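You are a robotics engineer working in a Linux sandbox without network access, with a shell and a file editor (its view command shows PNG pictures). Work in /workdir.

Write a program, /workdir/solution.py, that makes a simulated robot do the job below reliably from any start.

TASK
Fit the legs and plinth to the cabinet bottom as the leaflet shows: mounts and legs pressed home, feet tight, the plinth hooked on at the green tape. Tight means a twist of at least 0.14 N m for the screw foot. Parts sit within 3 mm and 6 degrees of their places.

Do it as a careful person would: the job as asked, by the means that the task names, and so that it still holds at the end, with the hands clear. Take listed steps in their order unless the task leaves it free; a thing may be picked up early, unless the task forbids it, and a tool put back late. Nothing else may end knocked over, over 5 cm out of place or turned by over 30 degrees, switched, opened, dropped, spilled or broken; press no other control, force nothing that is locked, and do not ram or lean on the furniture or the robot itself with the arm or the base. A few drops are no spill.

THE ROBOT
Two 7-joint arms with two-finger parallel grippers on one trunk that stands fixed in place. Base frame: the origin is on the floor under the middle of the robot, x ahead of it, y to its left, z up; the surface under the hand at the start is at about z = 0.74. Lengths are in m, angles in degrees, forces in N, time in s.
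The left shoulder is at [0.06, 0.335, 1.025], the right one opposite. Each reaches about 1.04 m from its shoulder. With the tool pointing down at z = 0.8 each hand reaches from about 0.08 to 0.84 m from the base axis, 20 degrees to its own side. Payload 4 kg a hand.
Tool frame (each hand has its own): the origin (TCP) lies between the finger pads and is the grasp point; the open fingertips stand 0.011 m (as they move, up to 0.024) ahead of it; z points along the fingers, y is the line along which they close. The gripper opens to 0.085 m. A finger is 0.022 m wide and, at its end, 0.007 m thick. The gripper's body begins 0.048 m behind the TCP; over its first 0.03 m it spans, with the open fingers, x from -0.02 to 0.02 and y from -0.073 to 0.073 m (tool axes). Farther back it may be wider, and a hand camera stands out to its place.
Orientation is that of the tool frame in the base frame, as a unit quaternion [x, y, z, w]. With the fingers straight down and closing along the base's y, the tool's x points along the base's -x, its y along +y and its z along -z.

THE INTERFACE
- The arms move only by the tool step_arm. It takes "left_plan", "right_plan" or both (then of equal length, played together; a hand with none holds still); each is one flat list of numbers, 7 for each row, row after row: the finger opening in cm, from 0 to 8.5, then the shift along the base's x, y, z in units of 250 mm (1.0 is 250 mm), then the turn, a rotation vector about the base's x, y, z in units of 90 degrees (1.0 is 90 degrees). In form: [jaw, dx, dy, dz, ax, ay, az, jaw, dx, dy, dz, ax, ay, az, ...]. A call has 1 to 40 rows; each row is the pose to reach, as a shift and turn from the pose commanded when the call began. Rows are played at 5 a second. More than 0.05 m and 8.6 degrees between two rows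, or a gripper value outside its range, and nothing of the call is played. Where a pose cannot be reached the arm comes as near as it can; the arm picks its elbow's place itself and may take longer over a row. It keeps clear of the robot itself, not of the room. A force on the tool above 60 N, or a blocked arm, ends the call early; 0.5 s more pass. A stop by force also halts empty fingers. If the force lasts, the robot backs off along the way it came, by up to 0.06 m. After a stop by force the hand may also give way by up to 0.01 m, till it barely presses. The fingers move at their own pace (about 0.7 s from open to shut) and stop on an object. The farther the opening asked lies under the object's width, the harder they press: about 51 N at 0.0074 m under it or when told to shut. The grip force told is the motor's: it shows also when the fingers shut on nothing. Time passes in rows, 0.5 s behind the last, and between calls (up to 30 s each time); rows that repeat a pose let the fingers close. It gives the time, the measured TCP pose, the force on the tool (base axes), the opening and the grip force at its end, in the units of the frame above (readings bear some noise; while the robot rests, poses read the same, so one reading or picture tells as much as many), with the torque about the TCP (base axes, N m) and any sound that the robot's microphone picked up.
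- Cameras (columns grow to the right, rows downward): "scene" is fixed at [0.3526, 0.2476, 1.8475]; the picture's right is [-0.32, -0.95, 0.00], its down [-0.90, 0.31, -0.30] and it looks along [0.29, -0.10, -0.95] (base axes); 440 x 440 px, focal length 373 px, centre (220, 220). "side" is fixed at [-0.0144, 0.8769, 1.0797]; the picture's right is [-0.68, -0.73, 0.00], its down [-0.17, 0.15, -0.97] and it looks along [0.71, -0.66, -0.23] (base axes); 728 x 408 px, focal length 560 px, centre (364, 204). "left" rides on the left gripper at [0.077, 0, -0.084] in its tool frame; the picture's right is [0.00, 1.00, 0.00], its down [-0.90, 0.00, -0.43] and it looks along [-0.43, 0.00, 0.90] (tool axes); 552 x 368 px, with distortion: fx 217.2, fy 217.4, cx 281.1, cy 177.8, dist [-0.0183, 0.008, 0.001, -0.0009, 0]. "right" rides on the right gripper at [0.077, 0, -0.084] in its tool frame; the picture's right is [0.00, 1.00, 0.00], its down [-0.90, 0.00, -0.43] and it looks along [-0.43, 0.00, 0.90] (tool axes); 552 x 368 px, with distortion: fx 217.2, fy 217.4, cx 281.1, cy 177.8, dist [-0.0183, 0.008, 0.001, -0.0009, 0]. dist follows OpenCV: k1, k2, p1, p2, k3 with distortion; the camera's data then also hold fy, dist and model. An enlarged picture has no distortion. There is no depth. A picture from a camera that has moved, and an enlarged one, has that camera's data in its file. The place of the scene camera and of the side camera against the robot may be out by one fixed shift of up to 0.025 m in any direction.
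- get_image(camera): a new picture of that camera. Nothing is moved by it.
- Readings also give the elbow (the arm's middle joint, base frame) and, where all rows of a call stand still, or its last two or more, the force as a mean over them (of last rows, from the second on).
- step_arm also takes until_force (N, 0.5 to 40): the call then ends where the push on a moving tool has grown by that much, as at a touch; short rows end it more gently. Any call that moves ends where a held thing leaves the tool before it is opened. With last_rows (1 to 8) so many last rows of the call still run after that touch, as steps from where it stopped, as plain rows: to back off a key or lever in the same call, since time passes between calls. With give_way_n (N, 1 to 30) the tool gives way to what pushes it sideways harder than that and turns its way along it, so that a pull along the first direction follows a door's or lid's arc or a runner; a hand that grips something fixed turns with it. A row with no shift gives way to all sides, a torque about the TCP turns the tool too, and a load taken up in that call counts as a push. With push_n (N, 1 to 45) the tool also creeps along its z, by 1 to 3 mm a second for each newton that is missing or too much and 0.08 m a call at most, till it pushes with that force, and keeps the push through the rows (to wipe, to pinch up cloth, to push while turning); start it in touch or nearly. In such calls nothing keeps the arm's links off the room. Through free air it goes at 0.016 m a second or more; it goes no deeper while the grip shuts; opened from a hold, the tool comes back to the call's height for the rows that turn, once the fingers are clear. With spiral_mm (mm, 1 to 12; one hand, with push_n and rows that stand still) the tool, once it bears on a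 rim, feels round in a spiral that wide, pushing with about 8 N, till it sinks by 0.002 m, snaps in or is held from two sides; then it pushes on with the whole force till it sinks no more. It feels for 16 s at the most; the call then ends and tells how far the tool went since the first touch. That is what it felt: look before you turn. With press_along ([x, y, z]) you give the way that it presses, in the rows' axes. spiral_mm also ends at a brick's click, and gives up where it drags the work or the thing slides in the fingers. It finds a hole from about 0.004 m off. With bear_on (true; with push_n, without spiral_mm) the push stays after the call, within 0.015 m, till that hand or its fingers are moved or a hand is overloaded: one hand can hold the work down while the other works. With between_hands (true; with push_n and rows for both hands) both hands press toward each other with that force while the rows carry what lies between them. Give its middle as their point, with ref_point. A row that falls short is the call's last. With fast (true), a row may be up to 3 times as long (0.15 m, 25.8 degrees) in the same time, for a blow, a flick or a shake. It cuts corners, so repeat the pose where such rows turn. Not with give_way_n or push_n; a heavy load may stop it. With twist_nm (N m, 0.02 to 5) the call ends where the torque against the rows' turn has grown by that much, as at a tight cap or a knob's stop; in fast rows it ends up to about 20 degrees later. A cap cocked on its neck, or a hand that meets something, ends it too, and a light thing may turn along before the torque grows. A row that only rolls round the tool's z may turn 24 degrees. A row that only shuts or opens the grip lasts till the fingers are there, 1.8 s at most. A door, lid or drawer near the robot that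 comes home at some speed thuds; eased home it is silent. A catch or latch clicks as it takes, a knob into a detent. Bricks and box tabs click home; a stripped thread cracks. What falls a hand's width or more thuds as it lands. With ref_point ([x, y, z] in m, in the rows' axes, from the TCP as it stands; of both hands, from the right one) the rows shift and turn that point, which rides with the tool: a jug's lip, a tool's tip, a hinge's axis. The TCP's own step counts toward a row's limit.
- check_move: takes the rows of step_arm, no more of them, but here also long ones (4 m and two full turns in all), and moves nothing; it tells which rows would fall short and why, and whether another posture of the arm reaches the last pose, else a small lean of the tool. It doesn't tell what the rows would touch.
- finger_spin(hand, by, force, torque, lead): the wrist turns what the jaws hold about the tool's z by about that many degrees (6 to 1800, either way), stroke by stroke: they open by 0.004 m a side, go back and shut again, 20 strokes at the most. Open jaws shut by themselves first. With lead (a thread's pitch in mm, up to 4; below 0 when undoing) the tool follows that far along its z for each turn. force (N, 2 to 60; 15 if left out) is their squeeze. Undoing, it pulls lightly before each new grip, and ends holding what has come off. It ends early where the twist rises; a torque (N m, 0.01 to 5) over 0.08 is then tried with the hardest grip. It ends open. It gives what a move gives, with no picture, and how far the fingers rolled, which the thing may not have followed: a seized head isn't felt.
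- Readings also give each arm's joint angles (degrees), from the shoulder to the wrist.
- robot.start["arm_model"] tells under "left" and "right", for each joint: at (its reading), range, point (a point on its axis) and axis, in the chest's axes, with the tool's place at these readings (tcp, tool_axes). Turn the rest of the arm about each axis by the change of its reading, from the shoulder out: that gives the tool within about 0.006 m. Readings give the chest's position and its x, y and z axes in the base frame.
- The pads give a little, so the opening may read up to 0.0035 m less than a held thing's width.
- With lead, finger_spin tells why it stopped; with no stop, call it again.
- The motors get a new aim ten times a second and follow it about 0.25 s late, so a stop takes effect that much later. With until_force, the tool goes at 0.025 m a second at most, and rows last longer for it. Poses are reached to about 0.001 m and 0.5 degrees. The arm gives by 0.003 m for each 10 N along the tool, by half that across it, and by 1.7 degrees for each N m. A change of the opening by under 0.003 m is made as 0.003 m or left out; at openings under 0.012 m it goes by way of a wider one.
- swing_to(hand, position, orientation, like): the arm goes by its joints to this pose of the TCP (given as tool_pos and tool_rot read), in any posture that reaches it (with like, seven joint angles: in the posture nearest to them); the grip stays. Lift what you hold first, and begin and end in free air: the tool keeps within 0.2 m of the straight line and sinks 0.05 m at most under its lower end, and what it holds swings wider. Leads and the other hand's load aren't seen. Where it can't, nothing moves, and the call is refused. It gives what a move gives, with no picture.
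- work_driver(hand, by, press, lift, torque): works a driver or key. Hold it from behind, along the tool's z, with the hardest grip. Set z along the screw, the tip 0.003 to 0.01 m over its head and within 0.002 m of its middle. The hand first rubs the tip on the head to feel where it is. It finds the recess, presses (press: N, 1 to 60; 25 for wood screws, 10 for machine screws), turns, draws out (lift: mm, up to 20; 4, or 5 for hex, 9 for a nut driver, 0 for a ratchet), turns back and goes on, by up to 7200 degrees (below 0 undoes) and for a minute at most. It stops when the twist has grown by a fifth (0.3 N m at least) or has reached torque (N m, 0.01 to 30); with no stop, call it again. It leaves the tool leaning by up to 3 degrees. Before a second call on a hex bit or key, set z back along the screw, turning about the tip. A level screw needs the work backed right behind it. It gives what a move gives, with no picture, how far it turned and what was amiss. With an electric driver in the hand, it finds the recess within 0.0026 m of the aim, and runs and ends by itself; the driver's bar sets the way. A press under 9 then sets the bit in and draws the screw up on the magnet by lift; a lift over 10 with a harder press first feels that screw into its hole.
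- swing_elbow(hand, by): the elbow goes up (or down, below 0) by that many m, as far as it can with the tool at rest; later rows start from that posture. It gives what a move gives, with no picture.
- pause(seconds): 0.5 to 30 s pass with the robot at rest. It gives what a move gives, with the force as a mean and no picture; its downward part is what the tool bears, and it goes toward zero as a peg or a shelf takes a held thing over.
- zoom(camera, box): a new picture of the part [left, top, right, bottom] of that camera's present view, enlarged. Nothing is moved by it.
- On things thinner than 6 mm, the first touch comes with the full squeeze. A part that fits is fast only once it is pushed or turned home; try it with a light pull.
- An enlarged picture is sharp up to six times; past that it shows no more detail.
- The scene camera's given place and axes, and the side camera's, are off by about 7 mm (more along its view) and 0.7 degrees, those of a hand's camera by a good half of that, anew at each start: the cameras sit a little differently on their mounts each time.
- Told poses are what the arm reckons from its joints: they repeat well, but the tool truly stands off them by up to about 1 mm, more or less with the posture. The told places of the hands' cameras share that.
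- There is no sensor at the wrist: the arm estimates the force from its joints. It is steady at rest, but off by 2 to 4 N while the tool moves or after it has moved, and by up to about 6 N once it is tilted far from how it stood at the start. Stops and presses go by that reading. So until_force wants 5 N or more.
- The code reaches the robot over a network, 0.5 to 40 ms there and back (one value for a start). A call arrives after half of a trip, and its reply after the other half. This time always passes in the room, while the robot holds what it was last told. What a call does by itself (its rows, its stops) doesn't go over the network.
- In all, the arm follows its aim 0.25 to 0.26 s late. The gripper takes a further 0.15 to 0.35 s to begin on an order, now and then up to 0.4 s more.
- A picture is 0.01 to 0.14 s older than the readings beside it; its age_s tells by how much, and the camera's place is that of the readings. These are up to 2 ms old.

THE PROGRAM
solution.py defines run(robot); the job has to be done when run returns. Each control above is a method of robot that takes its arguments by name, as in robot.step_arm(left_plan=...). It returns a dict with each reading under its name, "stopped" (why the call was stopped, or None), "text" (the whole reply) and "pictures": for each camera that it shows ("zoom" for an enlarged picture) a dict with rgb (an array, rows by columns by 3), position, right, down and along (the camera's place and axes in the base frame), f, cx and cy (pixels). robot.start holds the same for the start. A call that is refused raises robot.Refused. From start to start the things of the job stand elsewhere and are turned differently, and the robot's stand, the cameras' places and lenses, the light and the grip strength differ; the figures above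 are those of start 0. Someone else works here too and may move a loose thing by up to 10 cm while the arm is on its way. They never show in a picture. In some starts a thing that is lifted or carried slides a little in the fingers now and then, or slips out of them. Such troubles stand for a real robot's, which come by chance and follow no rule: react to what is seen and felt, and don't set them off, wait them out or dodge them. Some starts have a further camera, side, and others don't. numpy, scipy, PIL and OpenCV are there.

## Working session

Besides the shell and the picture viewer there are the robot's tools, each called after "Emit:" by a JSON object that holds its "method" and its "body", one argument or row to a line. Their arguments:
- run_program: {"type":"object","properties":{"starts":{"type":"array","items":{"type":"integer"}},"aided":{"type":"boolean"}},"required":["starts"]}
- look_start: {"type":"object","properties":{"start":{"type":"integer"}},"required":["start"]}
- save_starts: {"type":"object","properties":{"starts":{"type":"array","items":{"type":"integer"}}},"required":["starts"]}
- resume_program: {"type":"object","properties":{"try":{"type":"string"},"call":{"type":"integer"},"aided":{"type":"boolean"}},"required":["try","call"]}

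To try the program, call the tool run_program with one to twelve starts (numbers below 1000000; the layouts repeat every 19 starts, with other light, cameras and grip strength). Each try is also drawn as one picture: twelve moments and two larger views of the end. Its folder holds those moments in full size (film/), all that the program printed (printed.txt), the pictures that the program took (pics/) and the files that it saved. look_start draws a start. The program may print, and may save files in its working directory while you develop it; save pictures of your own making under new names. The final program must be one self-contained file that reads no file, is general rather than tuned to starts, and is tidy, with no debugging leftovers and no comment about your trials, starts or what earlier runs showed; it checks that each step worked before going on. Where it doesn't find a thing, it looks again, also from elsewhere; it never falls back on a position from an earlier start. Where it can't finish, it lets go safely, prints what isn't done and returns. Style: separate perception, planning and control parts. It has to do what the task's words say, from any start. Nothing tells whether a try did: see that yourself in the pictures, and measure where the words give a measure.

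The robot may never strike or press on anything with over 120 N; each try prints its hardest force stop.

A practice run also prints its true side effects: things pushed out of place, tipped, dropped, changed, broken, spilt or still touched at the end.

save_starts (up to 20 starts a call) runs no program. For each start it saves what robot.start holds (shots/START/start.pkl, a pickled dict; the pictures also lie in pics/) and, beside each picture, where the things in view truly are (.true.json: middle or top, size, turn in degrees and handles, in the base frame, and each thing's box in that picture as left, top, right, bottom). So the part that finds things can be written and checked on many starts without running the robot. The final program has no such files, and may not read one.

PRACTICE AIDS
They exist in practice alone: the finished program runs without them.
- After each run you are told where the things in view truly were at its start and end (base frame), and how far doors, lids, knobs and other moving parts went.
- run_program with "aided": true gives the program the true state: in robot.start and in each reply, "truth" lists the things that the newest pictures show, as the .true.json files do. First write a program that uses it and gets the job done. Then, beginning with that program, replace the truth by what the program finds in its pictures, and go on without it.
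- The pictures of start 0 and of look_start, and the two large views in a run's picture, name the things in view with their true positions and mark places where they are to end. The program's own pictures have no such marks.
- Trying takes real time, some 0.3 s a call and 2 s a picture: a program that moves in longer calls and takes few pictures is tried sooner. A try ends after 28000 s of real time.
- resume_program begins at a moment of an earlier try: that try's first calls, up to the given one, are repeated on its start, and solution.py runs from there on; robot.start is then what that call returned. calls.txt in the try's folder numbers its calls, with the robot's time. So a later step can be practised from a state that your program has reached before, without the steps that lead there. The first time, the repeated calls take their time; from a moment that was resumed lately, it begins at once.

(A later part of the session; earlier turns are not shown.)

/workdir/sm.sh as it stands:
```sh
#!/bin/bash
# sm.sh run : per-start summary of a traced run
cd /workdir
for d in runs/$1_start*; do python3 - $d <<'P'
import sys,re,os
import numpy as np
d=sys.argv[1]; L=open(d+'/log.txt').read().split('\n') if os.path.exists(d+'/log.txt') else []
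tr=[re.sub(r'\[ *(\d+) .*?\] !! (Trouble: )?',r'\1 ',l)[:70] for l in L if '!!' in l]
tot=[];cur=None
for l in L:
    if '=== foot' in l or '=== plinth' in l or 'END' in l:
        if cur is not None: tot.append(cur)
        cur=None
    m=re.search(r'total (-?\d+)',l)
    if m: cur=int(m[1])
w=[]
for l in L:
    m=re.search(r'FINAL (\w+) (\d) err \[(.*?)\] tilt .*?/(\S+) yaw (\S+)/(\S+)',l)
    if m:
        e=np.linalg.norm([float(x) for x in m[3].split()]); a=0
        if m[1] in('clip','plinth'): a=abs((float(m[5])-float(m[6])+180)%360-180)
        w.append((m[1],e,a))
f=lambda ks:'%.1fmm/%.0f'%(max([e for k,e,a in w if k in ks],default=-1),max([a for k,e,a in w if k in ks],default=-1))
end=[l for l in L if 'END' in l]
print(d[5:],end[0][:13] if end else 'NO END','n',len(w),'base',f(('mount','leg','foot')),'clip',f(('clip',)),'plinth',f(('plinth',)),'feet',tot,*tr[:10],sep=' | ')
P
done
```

Emit:
{"method": "run_program", "body": {
  "starts": [80,81,82,83,84,85,86,87,88,89,90,91],
  "aided": true
}}

```text
start 80: the program ran to its end; ended at 1425 s after 825 calls; force stops 0; side effects: none; picture: runs/029_start80/film.png
truly, at the start (base frame, m): cabinet bottom panel middle [0.604, 0.159, 0.749], turned -84.0 degrees; plinth clip middle [0.531, -0.245, 0.747], turned -49.0 degrees; plinth clip middle [0.517, -0.404, 0.747], turned 1.0 degrees; plinth board middle [0.716, -0.305, 0.808], turned -91.0 degrees; leg mount middle [0.51, 0.44, 0.764], turned -90.0 degrees; cabinet leg middle [0.481, 0.586, 0.756], turned 104.0 degrees; screw foot middle [0.453, -0.142, 0.756], turned -157.0 degrees; leg mount middle [0.596, 0.44, 0.764], turned -90.0 degrees; cabinet leg middle [0.604, 0.584, 0.756], turned -103.0 degrees; screw foot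 middle [0.681, -0.226, 0.756], turned -135.0 degrees; leg mount middle [0.682, 0.44, 0.764], turned -90.0 degrees; cabinet leg middle [0.779, 0.643, 0.756], turned -20.0 degrees; screw foot middle [0.752, -0.133, 0.756], turned -28.0 degrees; leg mount middle [0.859, 0.471, 0.76], turned 147.0 degrees; cabinet leg middle [0.738, 0.541, 0.756], turned 143.0 degrees; screw foot middle [0.856, -0.156, 0.756], turned -93.0 degrees
truly, at the end (base frame, m): cabinet bottom panel middle [0.605, 0.157, 0.749], turned -84.0 degrees; plinth clip middle [0.708, 0.003, 0.793], turned -83.0 degrees; plinth clip middle [0.539, -0.017, 0.793], turned -85.0 degrees; plinth board middle [0.627, -0.041, 0.82], turned -83.0 degrees; leg mount middle [0.672, 0.321, 0.766], turned 22.0 degrees; cabinet leg middle [0.707, 0.013, 0.823], turned 81.0 degrees; screw foot middle [0.707, 0.013, 0.88], turned -136.0 degrees; leg mount middle [0.538, -0.007, 0.766], turned -128.0 degrees; cabinet leg middle [0.503, 0.302, 0.823], turned 67.0 degrees; screw foot middle [0.672, 0.321, 0.88], turned -129.0 degrees; leg mount middle [0.707, 0.013, 0.766], turned -113.0 degrees; cabinet leg middle [0.672, 0.321, 0.823], turned 66.0 degrees; screw foot middle [0.538, -0.007, 0.88], turned -7.0 degrees; leg mount middle [0.503, 0.302, 0.766], turned 19.0 degrees; cabinet leg middle [0.538, -0.007, 0.823], turned 51.0 degrees; screw foot middle [0.503, 0.302, 0.88], turned -11.0 degrees

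start 81: the program ran to its end; ended at 4440 s after 2322 calls; force stops 0; side effects: none; picture: runs/029_start81/film.png
truly, at the start (base frame, m): cabinet bottom panel middle [0.654, 0.118, 0.749], turned -91.0 degrees; plinth clip middle [0.496, -0.326, 0.747], turned 5.0 degrees; plinth clip middle [0.791, -0.267, 0.747], turned 7.0 degrees; plinth board middle [0.681, -0.334, 0.808], turned -93.0 degrees; leg mount middle [0.49, 0.392, 0.764], turned -91.0 degrees; cabinet leg middle [0.523, 0.529, 0.756], turned 34.0 degrees; screw foot middle [0.56, -0.204, 0.756], turned -83.0 degrees; leg mount middle [0.576, 0.391, 0.764], turned -91.0 degrees; cabinet leg middle [0.691, 0.473, 0.756], turned 178.0 degrees; screw foot middle [0.696, -0.444, 0.756], turned -119.0 degrees; leg mount middle [0.662, 0.389, 0.764], turned -91.0 degrees; cabinet leg middle [0.666, 0.62, 0.756], turned 88.0 degrees; screw foot middle [0.669, -0.159, 0.756], turned -17.0 degrees; leg mount middle [0.826, 0.424, 0.76], turned 85.0 degrees; cabinet leg middle [0.925, 0.448, 0.756], turned 67.0 degrees; screw foot middle [0.768, -0.186, 0.756], turned -64.0 degrees
truly, at the end (base frame, m): cabinet bottom panel middle [0.657, 0.119, 0.749], turned -90.0 degrees; plinth clip middle [0.738, -0.047, 0.793], turned -107.0 degrees; plinth clip middle [0.576, -0.044, 0.793], turned -59.0 degrees; plinth board middle [0.681, -0.334, 0.808], turned -93.0 degrees; leg mount middle [0.573, 0.274, 0.766], turned -138.0 degrees; cabinet leg middle [0.741, -0.037, 0.823], turned 89.0 degrees; screw foot middle [0.743, 0.273, 0.88], turned -37.0 degrees; leg mount middle [0.743, 0.273, 0.766], turned 29.0 degrees; cabinet leg middle [0.571, -0.036, 0.823], turned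 59.0 degrees; screw foot middle [0.571, -0.036, 0.88], turned -76.0 degrees; leg mount middle [0.571, -0.036, 0.766], turned -106.0 degrees; cabinet leg middle [0.743, 0.273, 0.823], turned 94.0 degrees; screw foot middle [0.741, -0.037, 0.88], turned -2.0 degrees; leg mount middle [0.741, -0.037, 0.766], turned 40.0 degrees; cabinet leg middle [0.573, 0.274, 0.823], turned -34.0 degrees; screw foot middle [0.72, -0.24, 0.756], turned -34.0 degrees
[244] Trouble: the leg slipped out of the fingers.
[465] Trouble: the clip slipped out of the fingers.
[832] Trouble: the foot slipped out of the fingers.
[1060] Trouble: no grasp of the foot suits its place.
[1270] Trouble: no grasp of the foot suits its place.
[1480] Trouble: no grasp of the foot suits its place.
[1689] Trouble: no grasp of the foot suits its place.
[1899] Trouble: no grasp of the foot suits its place.
[2107] Trouble: no grasp of the foot suits its place.
[2316] Trouble: no grasp of the foot suits its place.
[2318] Not done: foot at the near hole away from the tape; plinth

start 82: the program ran to its end; ended at 1396 s after 853 calls; force stops 0; side effects: none; picture: runs/029_start82/film.png
truly, at the start (base frame, m): cabinet bottom panel middle [0.636, 0.248, 0.749], turned -88.0 degrees; plinth clip middle [0.665, -0.298, 0.747], turned 179.0 degrees; plinth clip middle [0.675, -0.114, 0.747], turned -5.0 degrees; plinth board middle [0.664, -0.196, 0.808], turned -91.0 degrees; leg mount middle [0.542, 0.537, 0.764], turned -90.0 degrees; cabinet leg middle [0.48, 0.644, 0.756], turned -107.0 degrees; screw foot middle [0.496, -0.11, 0.756], turned 43.0 degrees; leg mount middle [0.628, 0.537, 0.764], turned -90.0 degrees; cabinet leg middle [0.547, 0.681, 0.756], turned -89.0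 degrees; screw foot middle [0.584, -0.04, 0.756], turned -97.0 degrees; leg mount middle [0.714, 0.537, 0.764], turned -90.0 degrees; cabinet leg middle [0.623, 0.694, 0.756], turned -50.0 degrees; screw foot middle [0.701, -0.038, 0.756], turned -93.0 degrees; leg mount middle [0.8, 0.537, 0.764], turned -90.0 degrees; cabinet leg middle [0.832, 0.735, 0.756], turned -164.0 degrees; screw foot middle [0.817, -0.05, 0.756], turned -120.0 degrees
truly, at the end (base frame, m): cabinet bottom panel middle [0.633, 0.245, 0.749], turned -88.0 degrees; plinth clip middle [0.553, 0.078, 0.793], turned -89.0 degrees; plinth clip middle [0.723, 0.083, 0.793], turned -89.0 degrees; plinth board middle [0.64, 0.046, 0.82], turned -88.0 degrees; leg mount middle [0.713, 0.403, 0.766], turned -12.0 degrees; cabinet leg middle [0.713, 0.403, 0.823], turned 105.0 degrees; screw foot middle [0.723, 0.093, 0.88], turned 60.0 degrees; leg mount middle [0.553, 0.088, 0.766], turned 108.0 degrees; cabinet leg middle [0.553, 0.088, 0.823], turned 108.0 degrees; screw foot middle [0.553, 0.088, 0.88], turned -20.0 degrees; leg mount middle [0.723, 0.093, 0.766], turned -104.0 degrees; cabinet leg middle [0.723, 0.093, 0.823], turned 91.0 degrees; screw foot middle [0.713, 0.403, 0.88], turned -62.0 degrees; leg mount middle [0.543, 0.398, 0.766], turned -179.0 degrees; cabinet leg middle [0.543, 0.398, 0.823], turned 61.0 degrees; screw foot middle [0.543, 0.398, 0.88], turned 152.0 degrees
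[252] Trouble: the leg is not where it was.

start 83: the program ran to its end; ended at 1357 s after 810 calls; force stops 0; side effects: none; picture: runs/029_start83/film.png
truly, at the start (base frame, m): cabinet bottom panel middle [0.657, 0.163, 0.749], turned -88.0 degrees; plinth clip middle [0.612, -0.211, 0.747], turned 60.0 degrees; plinth clip middle [0.565, -0.122, 0.747], turned 33.0 degrees; plinth board middle [0.675, -0.289, 0.808], turned -92.0 degrees; leg mount middle [0.508, 0.432, 0.764], turned -90.0 degrees; cabinet leg middle [0.576, 0.629, 0.756], turned -129.0 degrees; screw foot middle [0.48, -0.16, 0.756], turned -97.0 degrees; leg mount middle [0.594, 0.432, 0.764], turned -90.0 degrees; cabinet leg middle [0.548, 0.499, 0.8], turned -98.0 degrees; screw foot middle [0.852, -0.167, 0.756], turned 23.0 degrees; leg mount middle [0.685, 0.484, 0.76], turned 122.0 degrees; cabinet leg middle [0.677, 0.602, 0.756], turned -76.0 degrees; screw foot middle [0.713, -0.14, 0.756], turned -102.0 degrees; leg mount middle [0.871, 0.43, 0.76], turned 1.0 degrees; cabinet leg middle [0.844, 0.556, 0.756], turned -130.0 degrees; screw foot middle [0.613, -0.395, 0.756], turned 105.0 degrees
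truly, at the end (base frame, m): cabinet bottom panel middle [0.657, 0.163, 0.749], turned -88.0 degrees; plinth clip middle [0.577, -0.004, 0.793], turned -89.0 degrees; plinth clip middle [0.747, 0.0, 0.793], turned -88.0 degrees; plinth board middle [0.663, -0.036, 0.82], turned -88.0 degrees; leg mount middle [0.576, 0.006, 0.766], turned -132.0 degrees; cabinet leg middle [0.576, 0.006, 0.823], turned 62.0 degrees; screw foot middle [0.737, 0.321, 0.88], turned -49.0 degrees; leg mount middle [0.737, 0.321, 0.766], turned 32.0 degrees; cabinet leg middle [0.746, 0.011, 0.823], turned -61.0 degrees; screw foot middle [0.746, 0.011, 0.88], turned 42.0 degrees; leg mount middle [0.746, 0.011, 0.766], turned -3.0 degrees; cabinet leg middle [0.737, 0.321, 0.823], turned 106.0 degrees; screw foot middle [0.567, 0.315, 0.88], turned 170.0 degrees; leg mount middle [0.567, 0.315, 0.766], turned -118.0 degrees; cabinet leg middle [0.567, 0.315, 0.823], turned 62.0 degrees; screw foot middle [0.576, 0.006, 0.88], turned 121.0 degrees

start 84: the program ran to its end; ended at 1589 s after 958 calls; force stops 0; side effects: none; picture: runs/029_start84/film.png
truly, at the start (base frame, m): cabinet bottom panel middle [0.652, 0.237, 0.749], turned -89.0 degrees; plinth clip middle [0.56, -0.115, 0.747], turned 0.0 degrees; plinth clip middle [0.627, -0.316, 0.747], turned 66.0 degrees; plinth board middle [0.634, -0.203, 0.808], turned -92.0 degrees; leg mount middle [0.501, 0.524, 0.764], turned -86.0 degrees; cabinet leg middle [0.595, 0.711, 0.756], turned -134.0 degrees; screw foot middle [0.473, -0.097, 0.756], turned 49.0 degrees; leg mount middle [0.587, 0.53, 0.764], turned -86.0 degrees; cabinet leg middle [0.641, 0.696, 0.756], turned -145.0 degrees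; screw foot middle [0.442, 0.001, 0.756], turned 98.0 degrees; leg mount middle [0.672, 0.536, 0.764], turned -86.0 degrees; cabinet leg middle [0.724, 0.653, 0.756], turned 44.0 degrees; screw foot middle [0.628, -0.042, 0.756], turned -100.0 degrees; leg mount middle [0.836, 0.624, 0.76], turned 30.0 degrees; cabinet leg middle [0.805, 0.743, 0.756], turned -30.0 degrees; screw foot middle [0.717, -0.05, 0.756], turned 18.0 degrees
truly, at the end (base frame, m): cabinet bottom panel middle [0.651, 0.237, 0.749], turned -89.0 degrees; plinth clip middle [0.739, 0.074, 0.793], turned -91.0 degrees; plinth clip middle [0.569, 0.071, 0.793], turned -90.0 degrees; plinth board middle [0.654, 0.038, 0.82], turned -90.0 degrees; leg mount middle [0.569, 0.08, 0.766], turned -160.0 degrees; cabinet leg middle [0.564, 0.39, 0.823], turned 75.0 degrees; screw foot middle [0.739, 0.084, 0.88], turned 80.0 degrees; leg mount middle [0.739, 0.084, 0.766], turned 20.0 degrees; cabinet leg middle [0.569, 0.08, 0.823], turned 89.0 degrees; screw foot middle [0.569, 0.08, 0.88], turned 68.0 degrees; leg mount middle [0.734, 0.393, 0.766], turned 36.0 degrees; cabinet leg middle [0.734, 0.393, 0.823], turned 96.0 degrees; screw foot middle [0.734, 0.393, 0.88], turned -54.0 degrees; leg mount middle [0.564, 0.39, 0.766], turned -104.0 degrees; cabinet leg middle [0.739, 0.084, 0.823], turned -119.0 degrees; screw foot middle [0.564, 0.39, 0.88], turned 49.0 degrees

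start 85: the program ran to its end; ended at 1594 s after 921 calls; force stops 0; side effects: none; picture: runs/029_start85/film.png
truly, at the start (base frame, m): cabinet bottom panel middle [0.671, 0.173, 0.749], turned -91.0 degrees; plinth clip middle [0.483, -0.034, 0.747], turned -90.0 degrees; plinth clip middle [0.716, -0.217, 0.747], turned 35.0 degrees; plinth board middle [0.642, -0.338, 0.808], turned -113.0 degrees; leg mount middle [0.51, 0.44, 0.764], turned -90.0 degrees; cabinet leg middle [0.491, 0.559, 0.756], turned 63.0 degrees; screw foot middle [0.596, -0.115, 0.756], turned 91.0 degrees; leg mount middle [0.596, 0.44, 0.764], turned -90.0 degrees; cabinet leg middle [0.55, 0.616, 0.756], turned -96.0 degrees; screw foot middle [0.495, -0.133, 0.756], turned 58.0 degrees; leg mount middle [0.682, 0.44, 0.764], turned -90.0 degrees; cabinet leg middle [0.763, 0.645, 0.756], turned -145.0 degrees; screw foot middle [0.697, -0.123, 0.756], turned -69.0 degrees; leg mount middle [0.768, 0.44, 0.764], turned -90.0 degrees; cabinet leg middle [0.686, 0.515, 0.756], turned 10.0 degrees; screw foot middle [0.873, -0.128, 0.756], turned -137.0 degrees
truly, at the end (base frame, m): cabinet bottom panel middle [0.68, 0.174, 0.749], turned -88.0 degrees; plinth clip middle [0.769, 0.012, 0.793], turned -88.0 degrees; plinth clip middle [0.599, 0.007, 0.793], turned -88.0 degrees; plinth board middle [0.685, -0.024, 0.82], turned -88.0 degrees; leg mount middle [0.599, 0.017, 0.766], turned -118.0 degrees; cabinet leg middle [0.76, 0.331, 0.823], turned 106.0 degrees; screw foot middle [0.599, 0.017, 0.88], turned 48.0 degrees; leg mount middle [0.76, 0.331, 0.766], turned 29.0 degrees; cabinet leg middle [0.769, 0.022, 0.823], turned 144.0 degrees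; screw foot middle [0.76, 0.331, 0.88], turned 104.0 degrees; leg mount middle [0.769, 0.022, 0.766], turned -120.0 degrees; cabinet leg middle [0.591, 0.327, 0.823], turned 76.0 degrees; screw foot middle [0.591, 0.327, 0.88], turned -157.0 degrees; leg mount middle [0.591, 0.327, 0.766], turned -180.0 degrees; cabinet leg middle [0.599, 0.017, 0.823], turned 71.0 degrees; screw foot middle [0.769, 0.022, 0.88], turned -90.0 degrees

start 86: the program ran to its end; ended at 1424 s after 824 calls; force stops 0; side effects: none; picture: runs/029_start86/film.png
truly, at the start (base frame, m): cabinet bottom panel middle [0.655, 0.113, 0.749], turned -89.0 degrees; plinth clip middle [0.669, -0.173, 0.747], turned -113.0 degrees; plinth clip middle [0.707, -0.271, 0.747], turned 7.0 degrees; plinth board middle [0.64, -0.339, 0.808], turned -90.0 degrees; leg mount middle [0.474, 0.399, 0.76], turned -84.0 degrees; cabinet leg middle [0.53, 0.515, 0.756], turned -45.0 degrees; screw foot middle [0.475, -0.102, 0.756], turned -92.0 degrees; leg mount middle [0.619, 0.391, 0.764], turned -91.0 degrees; cabinet leg middle [0.612, 0.509, 0.756], turned 150.0 degrees; screw foot middle [0.557, -0.168, 0.756], turned -110.0 degrees; leg mount middle [0.705, 0.389, 0.764], turned -91.0 degrees; cabinet leg middle [0.714, 0.524, 0.756], turned 160.0 degrees; screw foot middle [0.713, -0.441, 0.756], turned -29.0 degrees; leg mount middle [0.791, 0.387, 0.764], turned -91.0 degrees; cabinet leg middle [0.874, 0.53, 0.756], turned -36.0 degrees; screw foot middle [0.845, -0.212, 0.756], turned -175.0 degrees
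truly, at the end (base frame, m): cabinet bottom panel middle [0.656, 0.117, 0.749], turned -90.0 degrees; plinth clip middle [0.742, -0.047, 0.793], turned -88.0 degrees; plinth clip middle [0.573, -0.049, 0.793], turned -90.0 degrees; plinth board middle [0.657, -0.082, 0.82], turned -89.0 degrees; leg mount middle [0.742, -0.037, 0.766], turned 30.0 degrees; cabinet leg middle [0.742, -0.037, 0.823], turned 76.0 degrees; screw foot middle [0.572, -0.039, 0.88], turned -108.0 degrees; leg mount middle [0.572, -0.039, 0.766], turned 164.0 degrees; cabinet leg middle [0.739, 0.273, 0.823], turned 105.0 degrees; screw foot middle [0.739, 0.273, 0.88], turned -66.0 degrees; leg mount middle [0.739, 0.273, 0.766], turned 163.0 degrees; cabinet leg middle [0.572, -0.039, 0.823], turned 59.0 degrees; screw foot middle [0.742, -0.037, 0.88], turned -14.0 degrees; leg mount middle [0.569, 0.271, 0.766], turned 178.0 degrees; cabinet leg middle [0.569, 0.271, 0.823], turned 49.0 degrees; screw foot middle [0.569, 0.271, 0.88], turned -130.0 degrees

start 87: the program ran to its end; ended at 1713 s after 1078 calls; force stops 0; side effects: none; picture: runs/029_start87/film.png
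truly, at the start (base frame, m): cabinet bottom panel middle [0.62, 0.214, 0.749], turned -92.0 degrees; plinth clip middle [0.591, -0.341, 0.747], turned -145.0 degrees; plinth clip middle [0.716, -0.182, 0.747], turned -9.0 degrees; plinth board middle [0.635, -0.245, 0.808], turned -92.0 degrees; leg mount middle [0.51, 0.49, 0.764], turned -90.0 degrees; cabinet leg middle [0.554, 0.577, 0.756], turned -160.0 degrees; screw foot middle [0.484, -0.088, 0.756], turned -93.0 degrees; leg mount middle [0.596, 0.49, 0.764], turned -90.0 degrees; cabinet leg middle [0.576, 0.698, 0.756], turned -15.0 degrees; screw foot middle [0.57, -0.081, 0.756], turned -111.0 degrees; leg mount middle [0.682, 0.49, 0.764], turned -90.0 degrees; cabinet leg middle [0.709, 0.615, 0.756], turned -103.0 degrees; screw foot middle [0.693, -0.095, 0.756], turned -87.0 degrees; leg mount middle [0.813, 0.531, 0.76], turned -162.0 degrees; cabinet leg middle [0.846, 0.623, 0.756], turned 118.0 degrees; screw foot middle [0.835, -0.184, 0.756], turned -82.0 degrees
truly, at the end (base frame, m): cabinet bottom panel middle [0.613, 0.202, 0.749], turned -77.0 degrees; plinth clip middle [0.734, 0.062, 0.793], turned -76.0 degrees; plinth clip middle [0.568, 0.022, 0.793], turned -77.0 degrees; plinth board middle [0.659, 0.009, 0.82], turned -77.0 degrees; leg mount middle [0.565, 0.032, 0.766], turned -152.0 degrees; cabinet leg middle [0.661, 0.372, 0.823], turned 116.0 degrees; screw foot middle [0.731, 0.07, 0.88], turned -54.0 degrees; leg mount middle [0.731, 0.07, 0.766], turned -91.0 degrees; cabinet leg middle [0.731, 0.07, 0.823], turned 94.0 degrees; screw foot middle [0.661, 0.372, 0.88], turned -112.0 degrees; leg mount middle [0.661, 0.372, 0.766], turned -75.0 degrees; cabinet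 leg middle [0.565, 0.032, 0.823], turned 58.0 degrees; screw foot middle [0.565, 0.032, 0.88], turned 138.0 degrees; leg mount middle [0.495, 0.334, 0.766], turned 85.0 degrees; cabinet leg middle [0.495, 0.334, 0.823], turned 136.0 degrees; screw foot middle [0.495, 0.334, 0.88], turned 51.0 degrees
[779] Trouble: the fingers did not find the part.
[952] Trouble: the fingers did not find the part.

start 88: the program ran to its end; ended at 1460 s after 903 calls; force stops 0; side effects: none; picture: runs/029_start88/film.png
truly, at the start (base frame, m): cabinet bottom panel middle [0.654, 0.154, 0.749], turned -92.0 degrees; plinth clip middle [0.462, -0.026, 0.747], turned -55.0 degrees; plinth clip middle [0.652, -0.157, 0.747], turned 175.0 degrees; plinth board middle [0.641, -0.298, 0.808], turned -84.0 degrees; leg mount middle [0.489, 0.438, 0.76], turned 104.0 degrees; cabinet leg middle [0.449, 0.523, 0.756], turned 47.0 degrees; screw foot middle [0.509, -0.121, 0.756], turned -109.0 degrees; leg mount middle [0.61, 0.508, 0.76], turned 6.0 degrees; cabinet leg middle [0.566, 0.615, 0.756], turned 30.0 degrees; screw foot middle [0.543, -0.207, 0.756], turned -81.0 degrees; leg mount middle [0.713, 0.424, 0.764], turned -91.0 degrees; cabinet leg middle [0.669, 0.633, 0.756], turned 78.0 degrees; screw foot middle [0.729, -0.134, 0.756], turned -87.0 degrees; leg mount middle [0.799, 0.423, 0.764], turned -91.0 degrees; cabinet leg middle [0.846, 0.563, 0.756], turned 163.0 degrees; screw foot middle [0.824, -0.213, 0.756], turned 26.0 degrees
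truly, at the end (base frame, m): cabinet bottom panel middle [0.602, 0.175, 0.749], turned -74.0 degrees; plinth clip middle [0.565, -0.007, 0.793], turned -77.0 degrees; plinth clip middle [0.729, 0.041, 0.793], turned -72.0 degrees; plinth board middle [0.657, -0.016, 0.82], turned -74.0 degrees; leg mount middle [0.641, 0.347, 0.766], turned -149.0 degrees; cabinet leg middle [0.641, 0.347, 0.823], turned 121.0 degrees; screw foot middle [0.641, 0.347, 0.88], turned -48.0 degrees; leg mount middle [0.726, 0.049, 0.766], turned -23.0 degrees; cabinet leg middle [0.563, 0.002, 0.823], turned -53.0 degrees; screw foot middle [0.563, 0.002, 0.88], turned 176.0 degrees; leg mount middle [0.563, 0.002, 0.766], turned -120.0 degrees; cabinet leg middle [0.477, 0.3, 0.823], turned 103.0 degrees; screw foot middle [0.726, 0.049, 0.88], turned -57.0 degrees; leg mount middle [0.477, 0.3, 0.766], turned -165.0 degrees; cabinet leg middle [0.726, 0.049, 0.823], turned 121.0 degrees; screw foot middle [0.477, 0.3, 0.88], turned 102.0 degrees

start 89: the program ran to its end; ended at 1513 s after 908 calls; force stops 0; side effects: none; picture: runs/029_start89/film.png
truly, at the start (base frame, m): cabinet bottom panel middle [0.607, 0.256, 0.749], turned -88.0 degrees; plinth clip middle [0.609, -0.27, 0.747], turned 11.0 degrees; plinth clip middle [0.688, -0.114, 0.747], turned -142.0 degrees; plinth board middle [0.617, -0.185, 0.808], turned -90.0 degrees; leg mount middle [0.451, 0.544, 0.76], turned -161.0 degrees; cabinet leg middle [0.532, 0.719, 0.756], turned 87.0 degrees; screw foot middle [0.475, -0.047, 0.756], turned 133.0 degrees; leg mount middle [0.597, 0.527, 0.764], turned -91.0 degrees; cabinet leg middle [0.62, 0.723, 0.756], turned 64.0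 degrees; screw foot middle [0.571, -0.012, 0.756], turned 90.0 degrees; leg mount middle [0.683, 0.526, 0.764], turned -91.0 degrees; cabinet leg middle [0.62, 0.608, 0.756], turned -10.0 degrees; screw foot middle [0.683, -0.03, 0.756], turned -94.0 degrees; leg mount middle [0.831, 0.627, 0.76], turned 125.0 degrees; cabinet leg middle [0.738, 0.681, 0.756], turned 83.0 degrees; screw foot middle [0.876, -0.039, 0.756], turned -33.0 degrees
truly, at the end (base frame, m): cabinet bottom panel middle [0.607, 0.257, 0.749], turned -89.0 degrees; plinth clip middle [0.696, 0.094, 0.793], turned -88.0 degrees; plinth clip middle [0.526, 0.09, 0.793], turned -88.0 degrees; plinth board middle [0.612, 0.057, 0.82], turned -89.0 degrees; leg mount middle [0.526, 0.099, 0.766], turned 149.0 degrees; cabinet leg middle [0.688, 0.414, 0.823], turned 161.0 degrees; screw foot middle [0.688, 0.414, 0.88], turned -60.0 degrees; leg mount middle [0.688, 0.414, 0.766], turned -88.0 degrees; cabinet leg middle [0.526, 0.099, 0.823], turned 33.0 degrees; screw foot middle [0.526, 0.099, 0.88], turned -132.0 degrees; leg mount middle [0.696, 0.104, 0.766], turned -179.0 degrees; cabinet leg middle [0.696, 0.104, 0.823], turned 101.0 degrees; screw foot middle [0.696, 0.104, 0.88], turned -78.0 degrees; leg mount middle [0.518, 0.409, 0.766], turned 5.0 degrees; cabinet leg middle [0.518, 0.409, 0.823], turned 91.0 degrees; screw foot middle [0.518, 0.409, 0.88], turned -2.0 degrees

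start 90: the program ran to its end; ended at 1374 s after 838 calls; force stops 0; side effects: none; picture: runs/029_start90/film.png
truly, at the start (base frame, m): cabinet bottom panel middle [0.655, 0.105, 0.749], turned -89.0 degrees; plinth clip middle [0.643, -0.268, 0.747], turned 41.0 degrees; plinth clip middle [0.902, -0.216, 0.747], turned -123.0 degrees; plinth board middle [0.64, -0.34, 0.808], turned -90.0 degrees; leg mount middle [0.459, 0.406, 0.76], turned 104.0 degrees; cabinet leg middle [0.493, 0.602, 0.756], turned 148.0 degrees; screw foot middle [0.451, -0.031, 0.756], turned -58.0 degrees; leg mount middle [0.596, 0.39, 0.764], turned -90.0 degrees; cabinet leg middle [0.579, 0.472, 0.756], turned 158.0 degrees; screw foot middle [0.592, -0.464, 0.756], turned -91.0 degrees; leg mount middle [0.695, 0.478, 0.76], turned 26.0 degrees; cabinet leg middle [0.638, 0.607, 0.756], turned -174.0 degrees; screw foot middle [0.691, -0.179, 0.756], turned 151.0 degrees; leg mount middle [0.805, 0.447, 0.76], turned 131.0 degrees; cabinet leg middle [0.829, 0.581, 0.756], turned -67.0 degrees; screw foot middle [0.503, -0.185, 0.756], turned -148.0 degrees
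truly, at the end (base frame, m): cabinet bottom panel middle [0.657, 0.104, 0.749], turned -89.0 degrees; plinth clip middle [0.575, -0.062, 0.793], turned -89.0 degrees; plinth clip middle [0.745, -0.06, 0.793], turned -89.0 degrees; plinth board middle [0.659, -0.095, 0.82], turned -89.0 degrees; leg mount middle [0.744, -0.05, 0.766], turned -143.0 degrees; cabinet leg middle [0.744, -0.05, 0.823], turned 105.0 degrees; screw foot middle [0.574, -0.052, 0.88], turned -176.0 degrees; leg mount middle [0.574, -0.052, 0.766], turned 150.0 degrees; cabinet leg middle [0.74, 0.26, 0.823], turned 106.0 degrees; screw foot middle [0.57, 0.258, 0.88], turned -149.0 degrees; leg mount middle [0.74, 0.26, 0.766], turned -62.0 degrees; cabinet leg middle [0.574, -0.052, 0.823], turned 61.0 degrees; screw foot middle [0.744, -0.05, 0.88], turned 152.0 degrees; leg mount middle [0.57, 0.258, 0.766], turned -4.0 degrees; cabinet leg middle [0.57, 0.258, 0.823], turned 24.0 degrees; screw foot middle [0.74, 0.26, 0.88], turned -103.0 degrees

start 91: the program ran to its end; ended at 1375 s after 819 calls; force stops 0; side effects: none; picture: runs/029_start91/film.png
truly, at the start (base frame, m): cabinet bottom panel middle [0.598, 0.103, 0.749], turned -88.0 degrees; plinth clip middle [0.615, -0.256, 0.747], turned 16.0 degrees; plinth clip middle [0.483, -0.383, 0.747], turned -85.0 degrees; plinth board middle [0.669, -0.328, 0.808], turned -94.0 degrees; leg mount middle [0.495, 0.391, 0.764], turned -91.0 degrees; cabinet leg middle [0.537, 0.559, 0.756], turned 34.0 degrees; screw foot middle [0.487, -0.277, 0.756], turned -105.0 degrees; leg mount middle [0.581, 0.39, 0.764], turned -91.0 degrees; cabinet leg middle [0.583, 0.47, 0.756], turned -177.0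 degrees; screw foot middle [0.462, -0.193, 0.756], turned 178.0 degrees; leg mount middle [0.667, 0.389, 0.764], turned -91.0 degrees; cabinet leg middle [0.714, 0.483, 0.756], turned 113.0 degrees; screw foot middle [0.614, -0.175, 0.756], turned -168.0 degrees; leg mount middle [0.846, 0.39, 0.76], turned -65.0 degrees; cabinet leg middle [0.903, 0.5, 0.756], turned -147.0 degrees; screw foot middle [0.754, -0.228, 0.756], turned 14.0 degrees
truly, at the end (base frame, m): cabinet bottom panel middle [0.597, 0.101, 0.749], turned -89.0 degrees; plinth clip middle [0.516, -0.065, 0.793], turned -89.0 degrees; plinth clip middle [0.686, -0.061, 0.793], turned -87.0 degrees; plinth board middle [0.602, -0.097, 0.82], turned -88.0 degrees; leg mount middle [0.678, 0.258, 0.766], turned -134.0 degrees; cabinet leg middle [0.678, 0.258, 0.823], turned 83.0 degrees; screw foot middle [0.516, -0.056, 0.88], turned 31.0 degrees; leg mount middle [0.686, -0.052, 0.766], turned 17.0 degrees; cabinet leg middle [0.516, -0.056, 0.823], turned 45.0 degrees; screw foot middle [0.678, 0.258, 0.88], turned -154.0 degrees; leg mount middle [0.516, -0.056, 0.766], turned -133.0 degrees; cabinet leg middle [0.686, -0.052, 0.823], turned 92.0 degrees; screw foot middle [0.686, -0.052, 0.88], turned -152.0 degrees; leg mount middle [0.508, 0.254, 0.766], turned 178.0 degrees; cabinet leg middle [0.508, 0.254, 0.823], turned 47.0 degrees; screw foot middle [0.508, 0.254, 0.88], turned 65.0 degrees
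```

```bash
cd /workdir && ./sm.sh 029 2>&1 | cut -c1-220 | head -120
```

```text
029_start80 | [ 824 1425.0] | n | 15 | base | 0.9mm/0 | clip | 0.6mm/2 | plinth | 0.9mm/0 | feet | [1080, 1080, 1080, 1080]
029_start81 | [2321 4440.4] | n | 13 | base | 0.9mm/0 | clip | 5.2mm/31 | plinth | -1.0mm/-1 | feet | [1080, 1081, 1079] | 244 the leg slipped out of the fingers. | 465 the clip slipped out of the fingers. | 832 the foot
029_start82 | [ 852 1396.0] | n | 15 | base | 1.1mm/0 | clip | 0.5mm/1 | plinth | 1.1mm/0 | feet | [1079, 1080, 1080, 1079] | 252 the leg is not where it was.
029_start83 | [ 809 1357.3] | n | 15 | base | 1.1mm/0 | clip | 0.8mm/1 | plinth | 0.9mm/0 | feet | [1078, 1080, 1080, 1080]
029_start84 | [ 957 1589.0] | n | 15 | base | 1.1mm/0 | clip | 0.4mm/2 | plinth | 0.9mm/1 | feet | [1080, 1080, 1080, 1080]
029_start85 | [ 920 1593.8] | n | 15 | base | 1.0mm/0 | clip | 0.6mm/0 | plinth | 1.8mm/0 | feet | [1079, 1079, 1080, 1080]
029_start86 | [ 823 1423.5] | n | 15 | base | 0.9mm/0 | clip | 0.7mm/1 | plinth | 1.3mm/0 | feet | [1080, 1080, 1080, 1080]
029_start87 | [1077 1712.7] | n | 15 | base | 0.8mm/0 | clip | 1.8mm/1 | plinth | 2.0mm/0 | feet | [1080, 1080, 1081, 909, 172, 0] | 779 the fingers did not find the part. | 952 the fingers did not find the part.
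029_start88 | [ 902 1459.5] | n | 15 | base | 1.0mm/0 | clip | 1.0mm/3 | plinth | 1.1mm/0 | feet | [1081, 1080, 1079, 1080]
029_start89 | [ 907 1513.4] | n | 15 | base | 1.1mm/0 | clip | 0.6mm/0 | plinth | 0.7mm/0 | feet | [1081, 1080, 1080, 1080]
029_start90 | [ 837 1374.0] | n | 15 | base | 0.7mm/0 | clip | 1.0mm/0 | plinth | 1.0mm/0 | feet | [1080, 1080, 1079, 1080]
029_start91 | [ 818 1374.8] | n | 15 | base | 0.7mm/0 | clip | 0.9mm/2 | plinth | 1.8mm/1 | feet | [1080, 1080, 1080, 1080]
```

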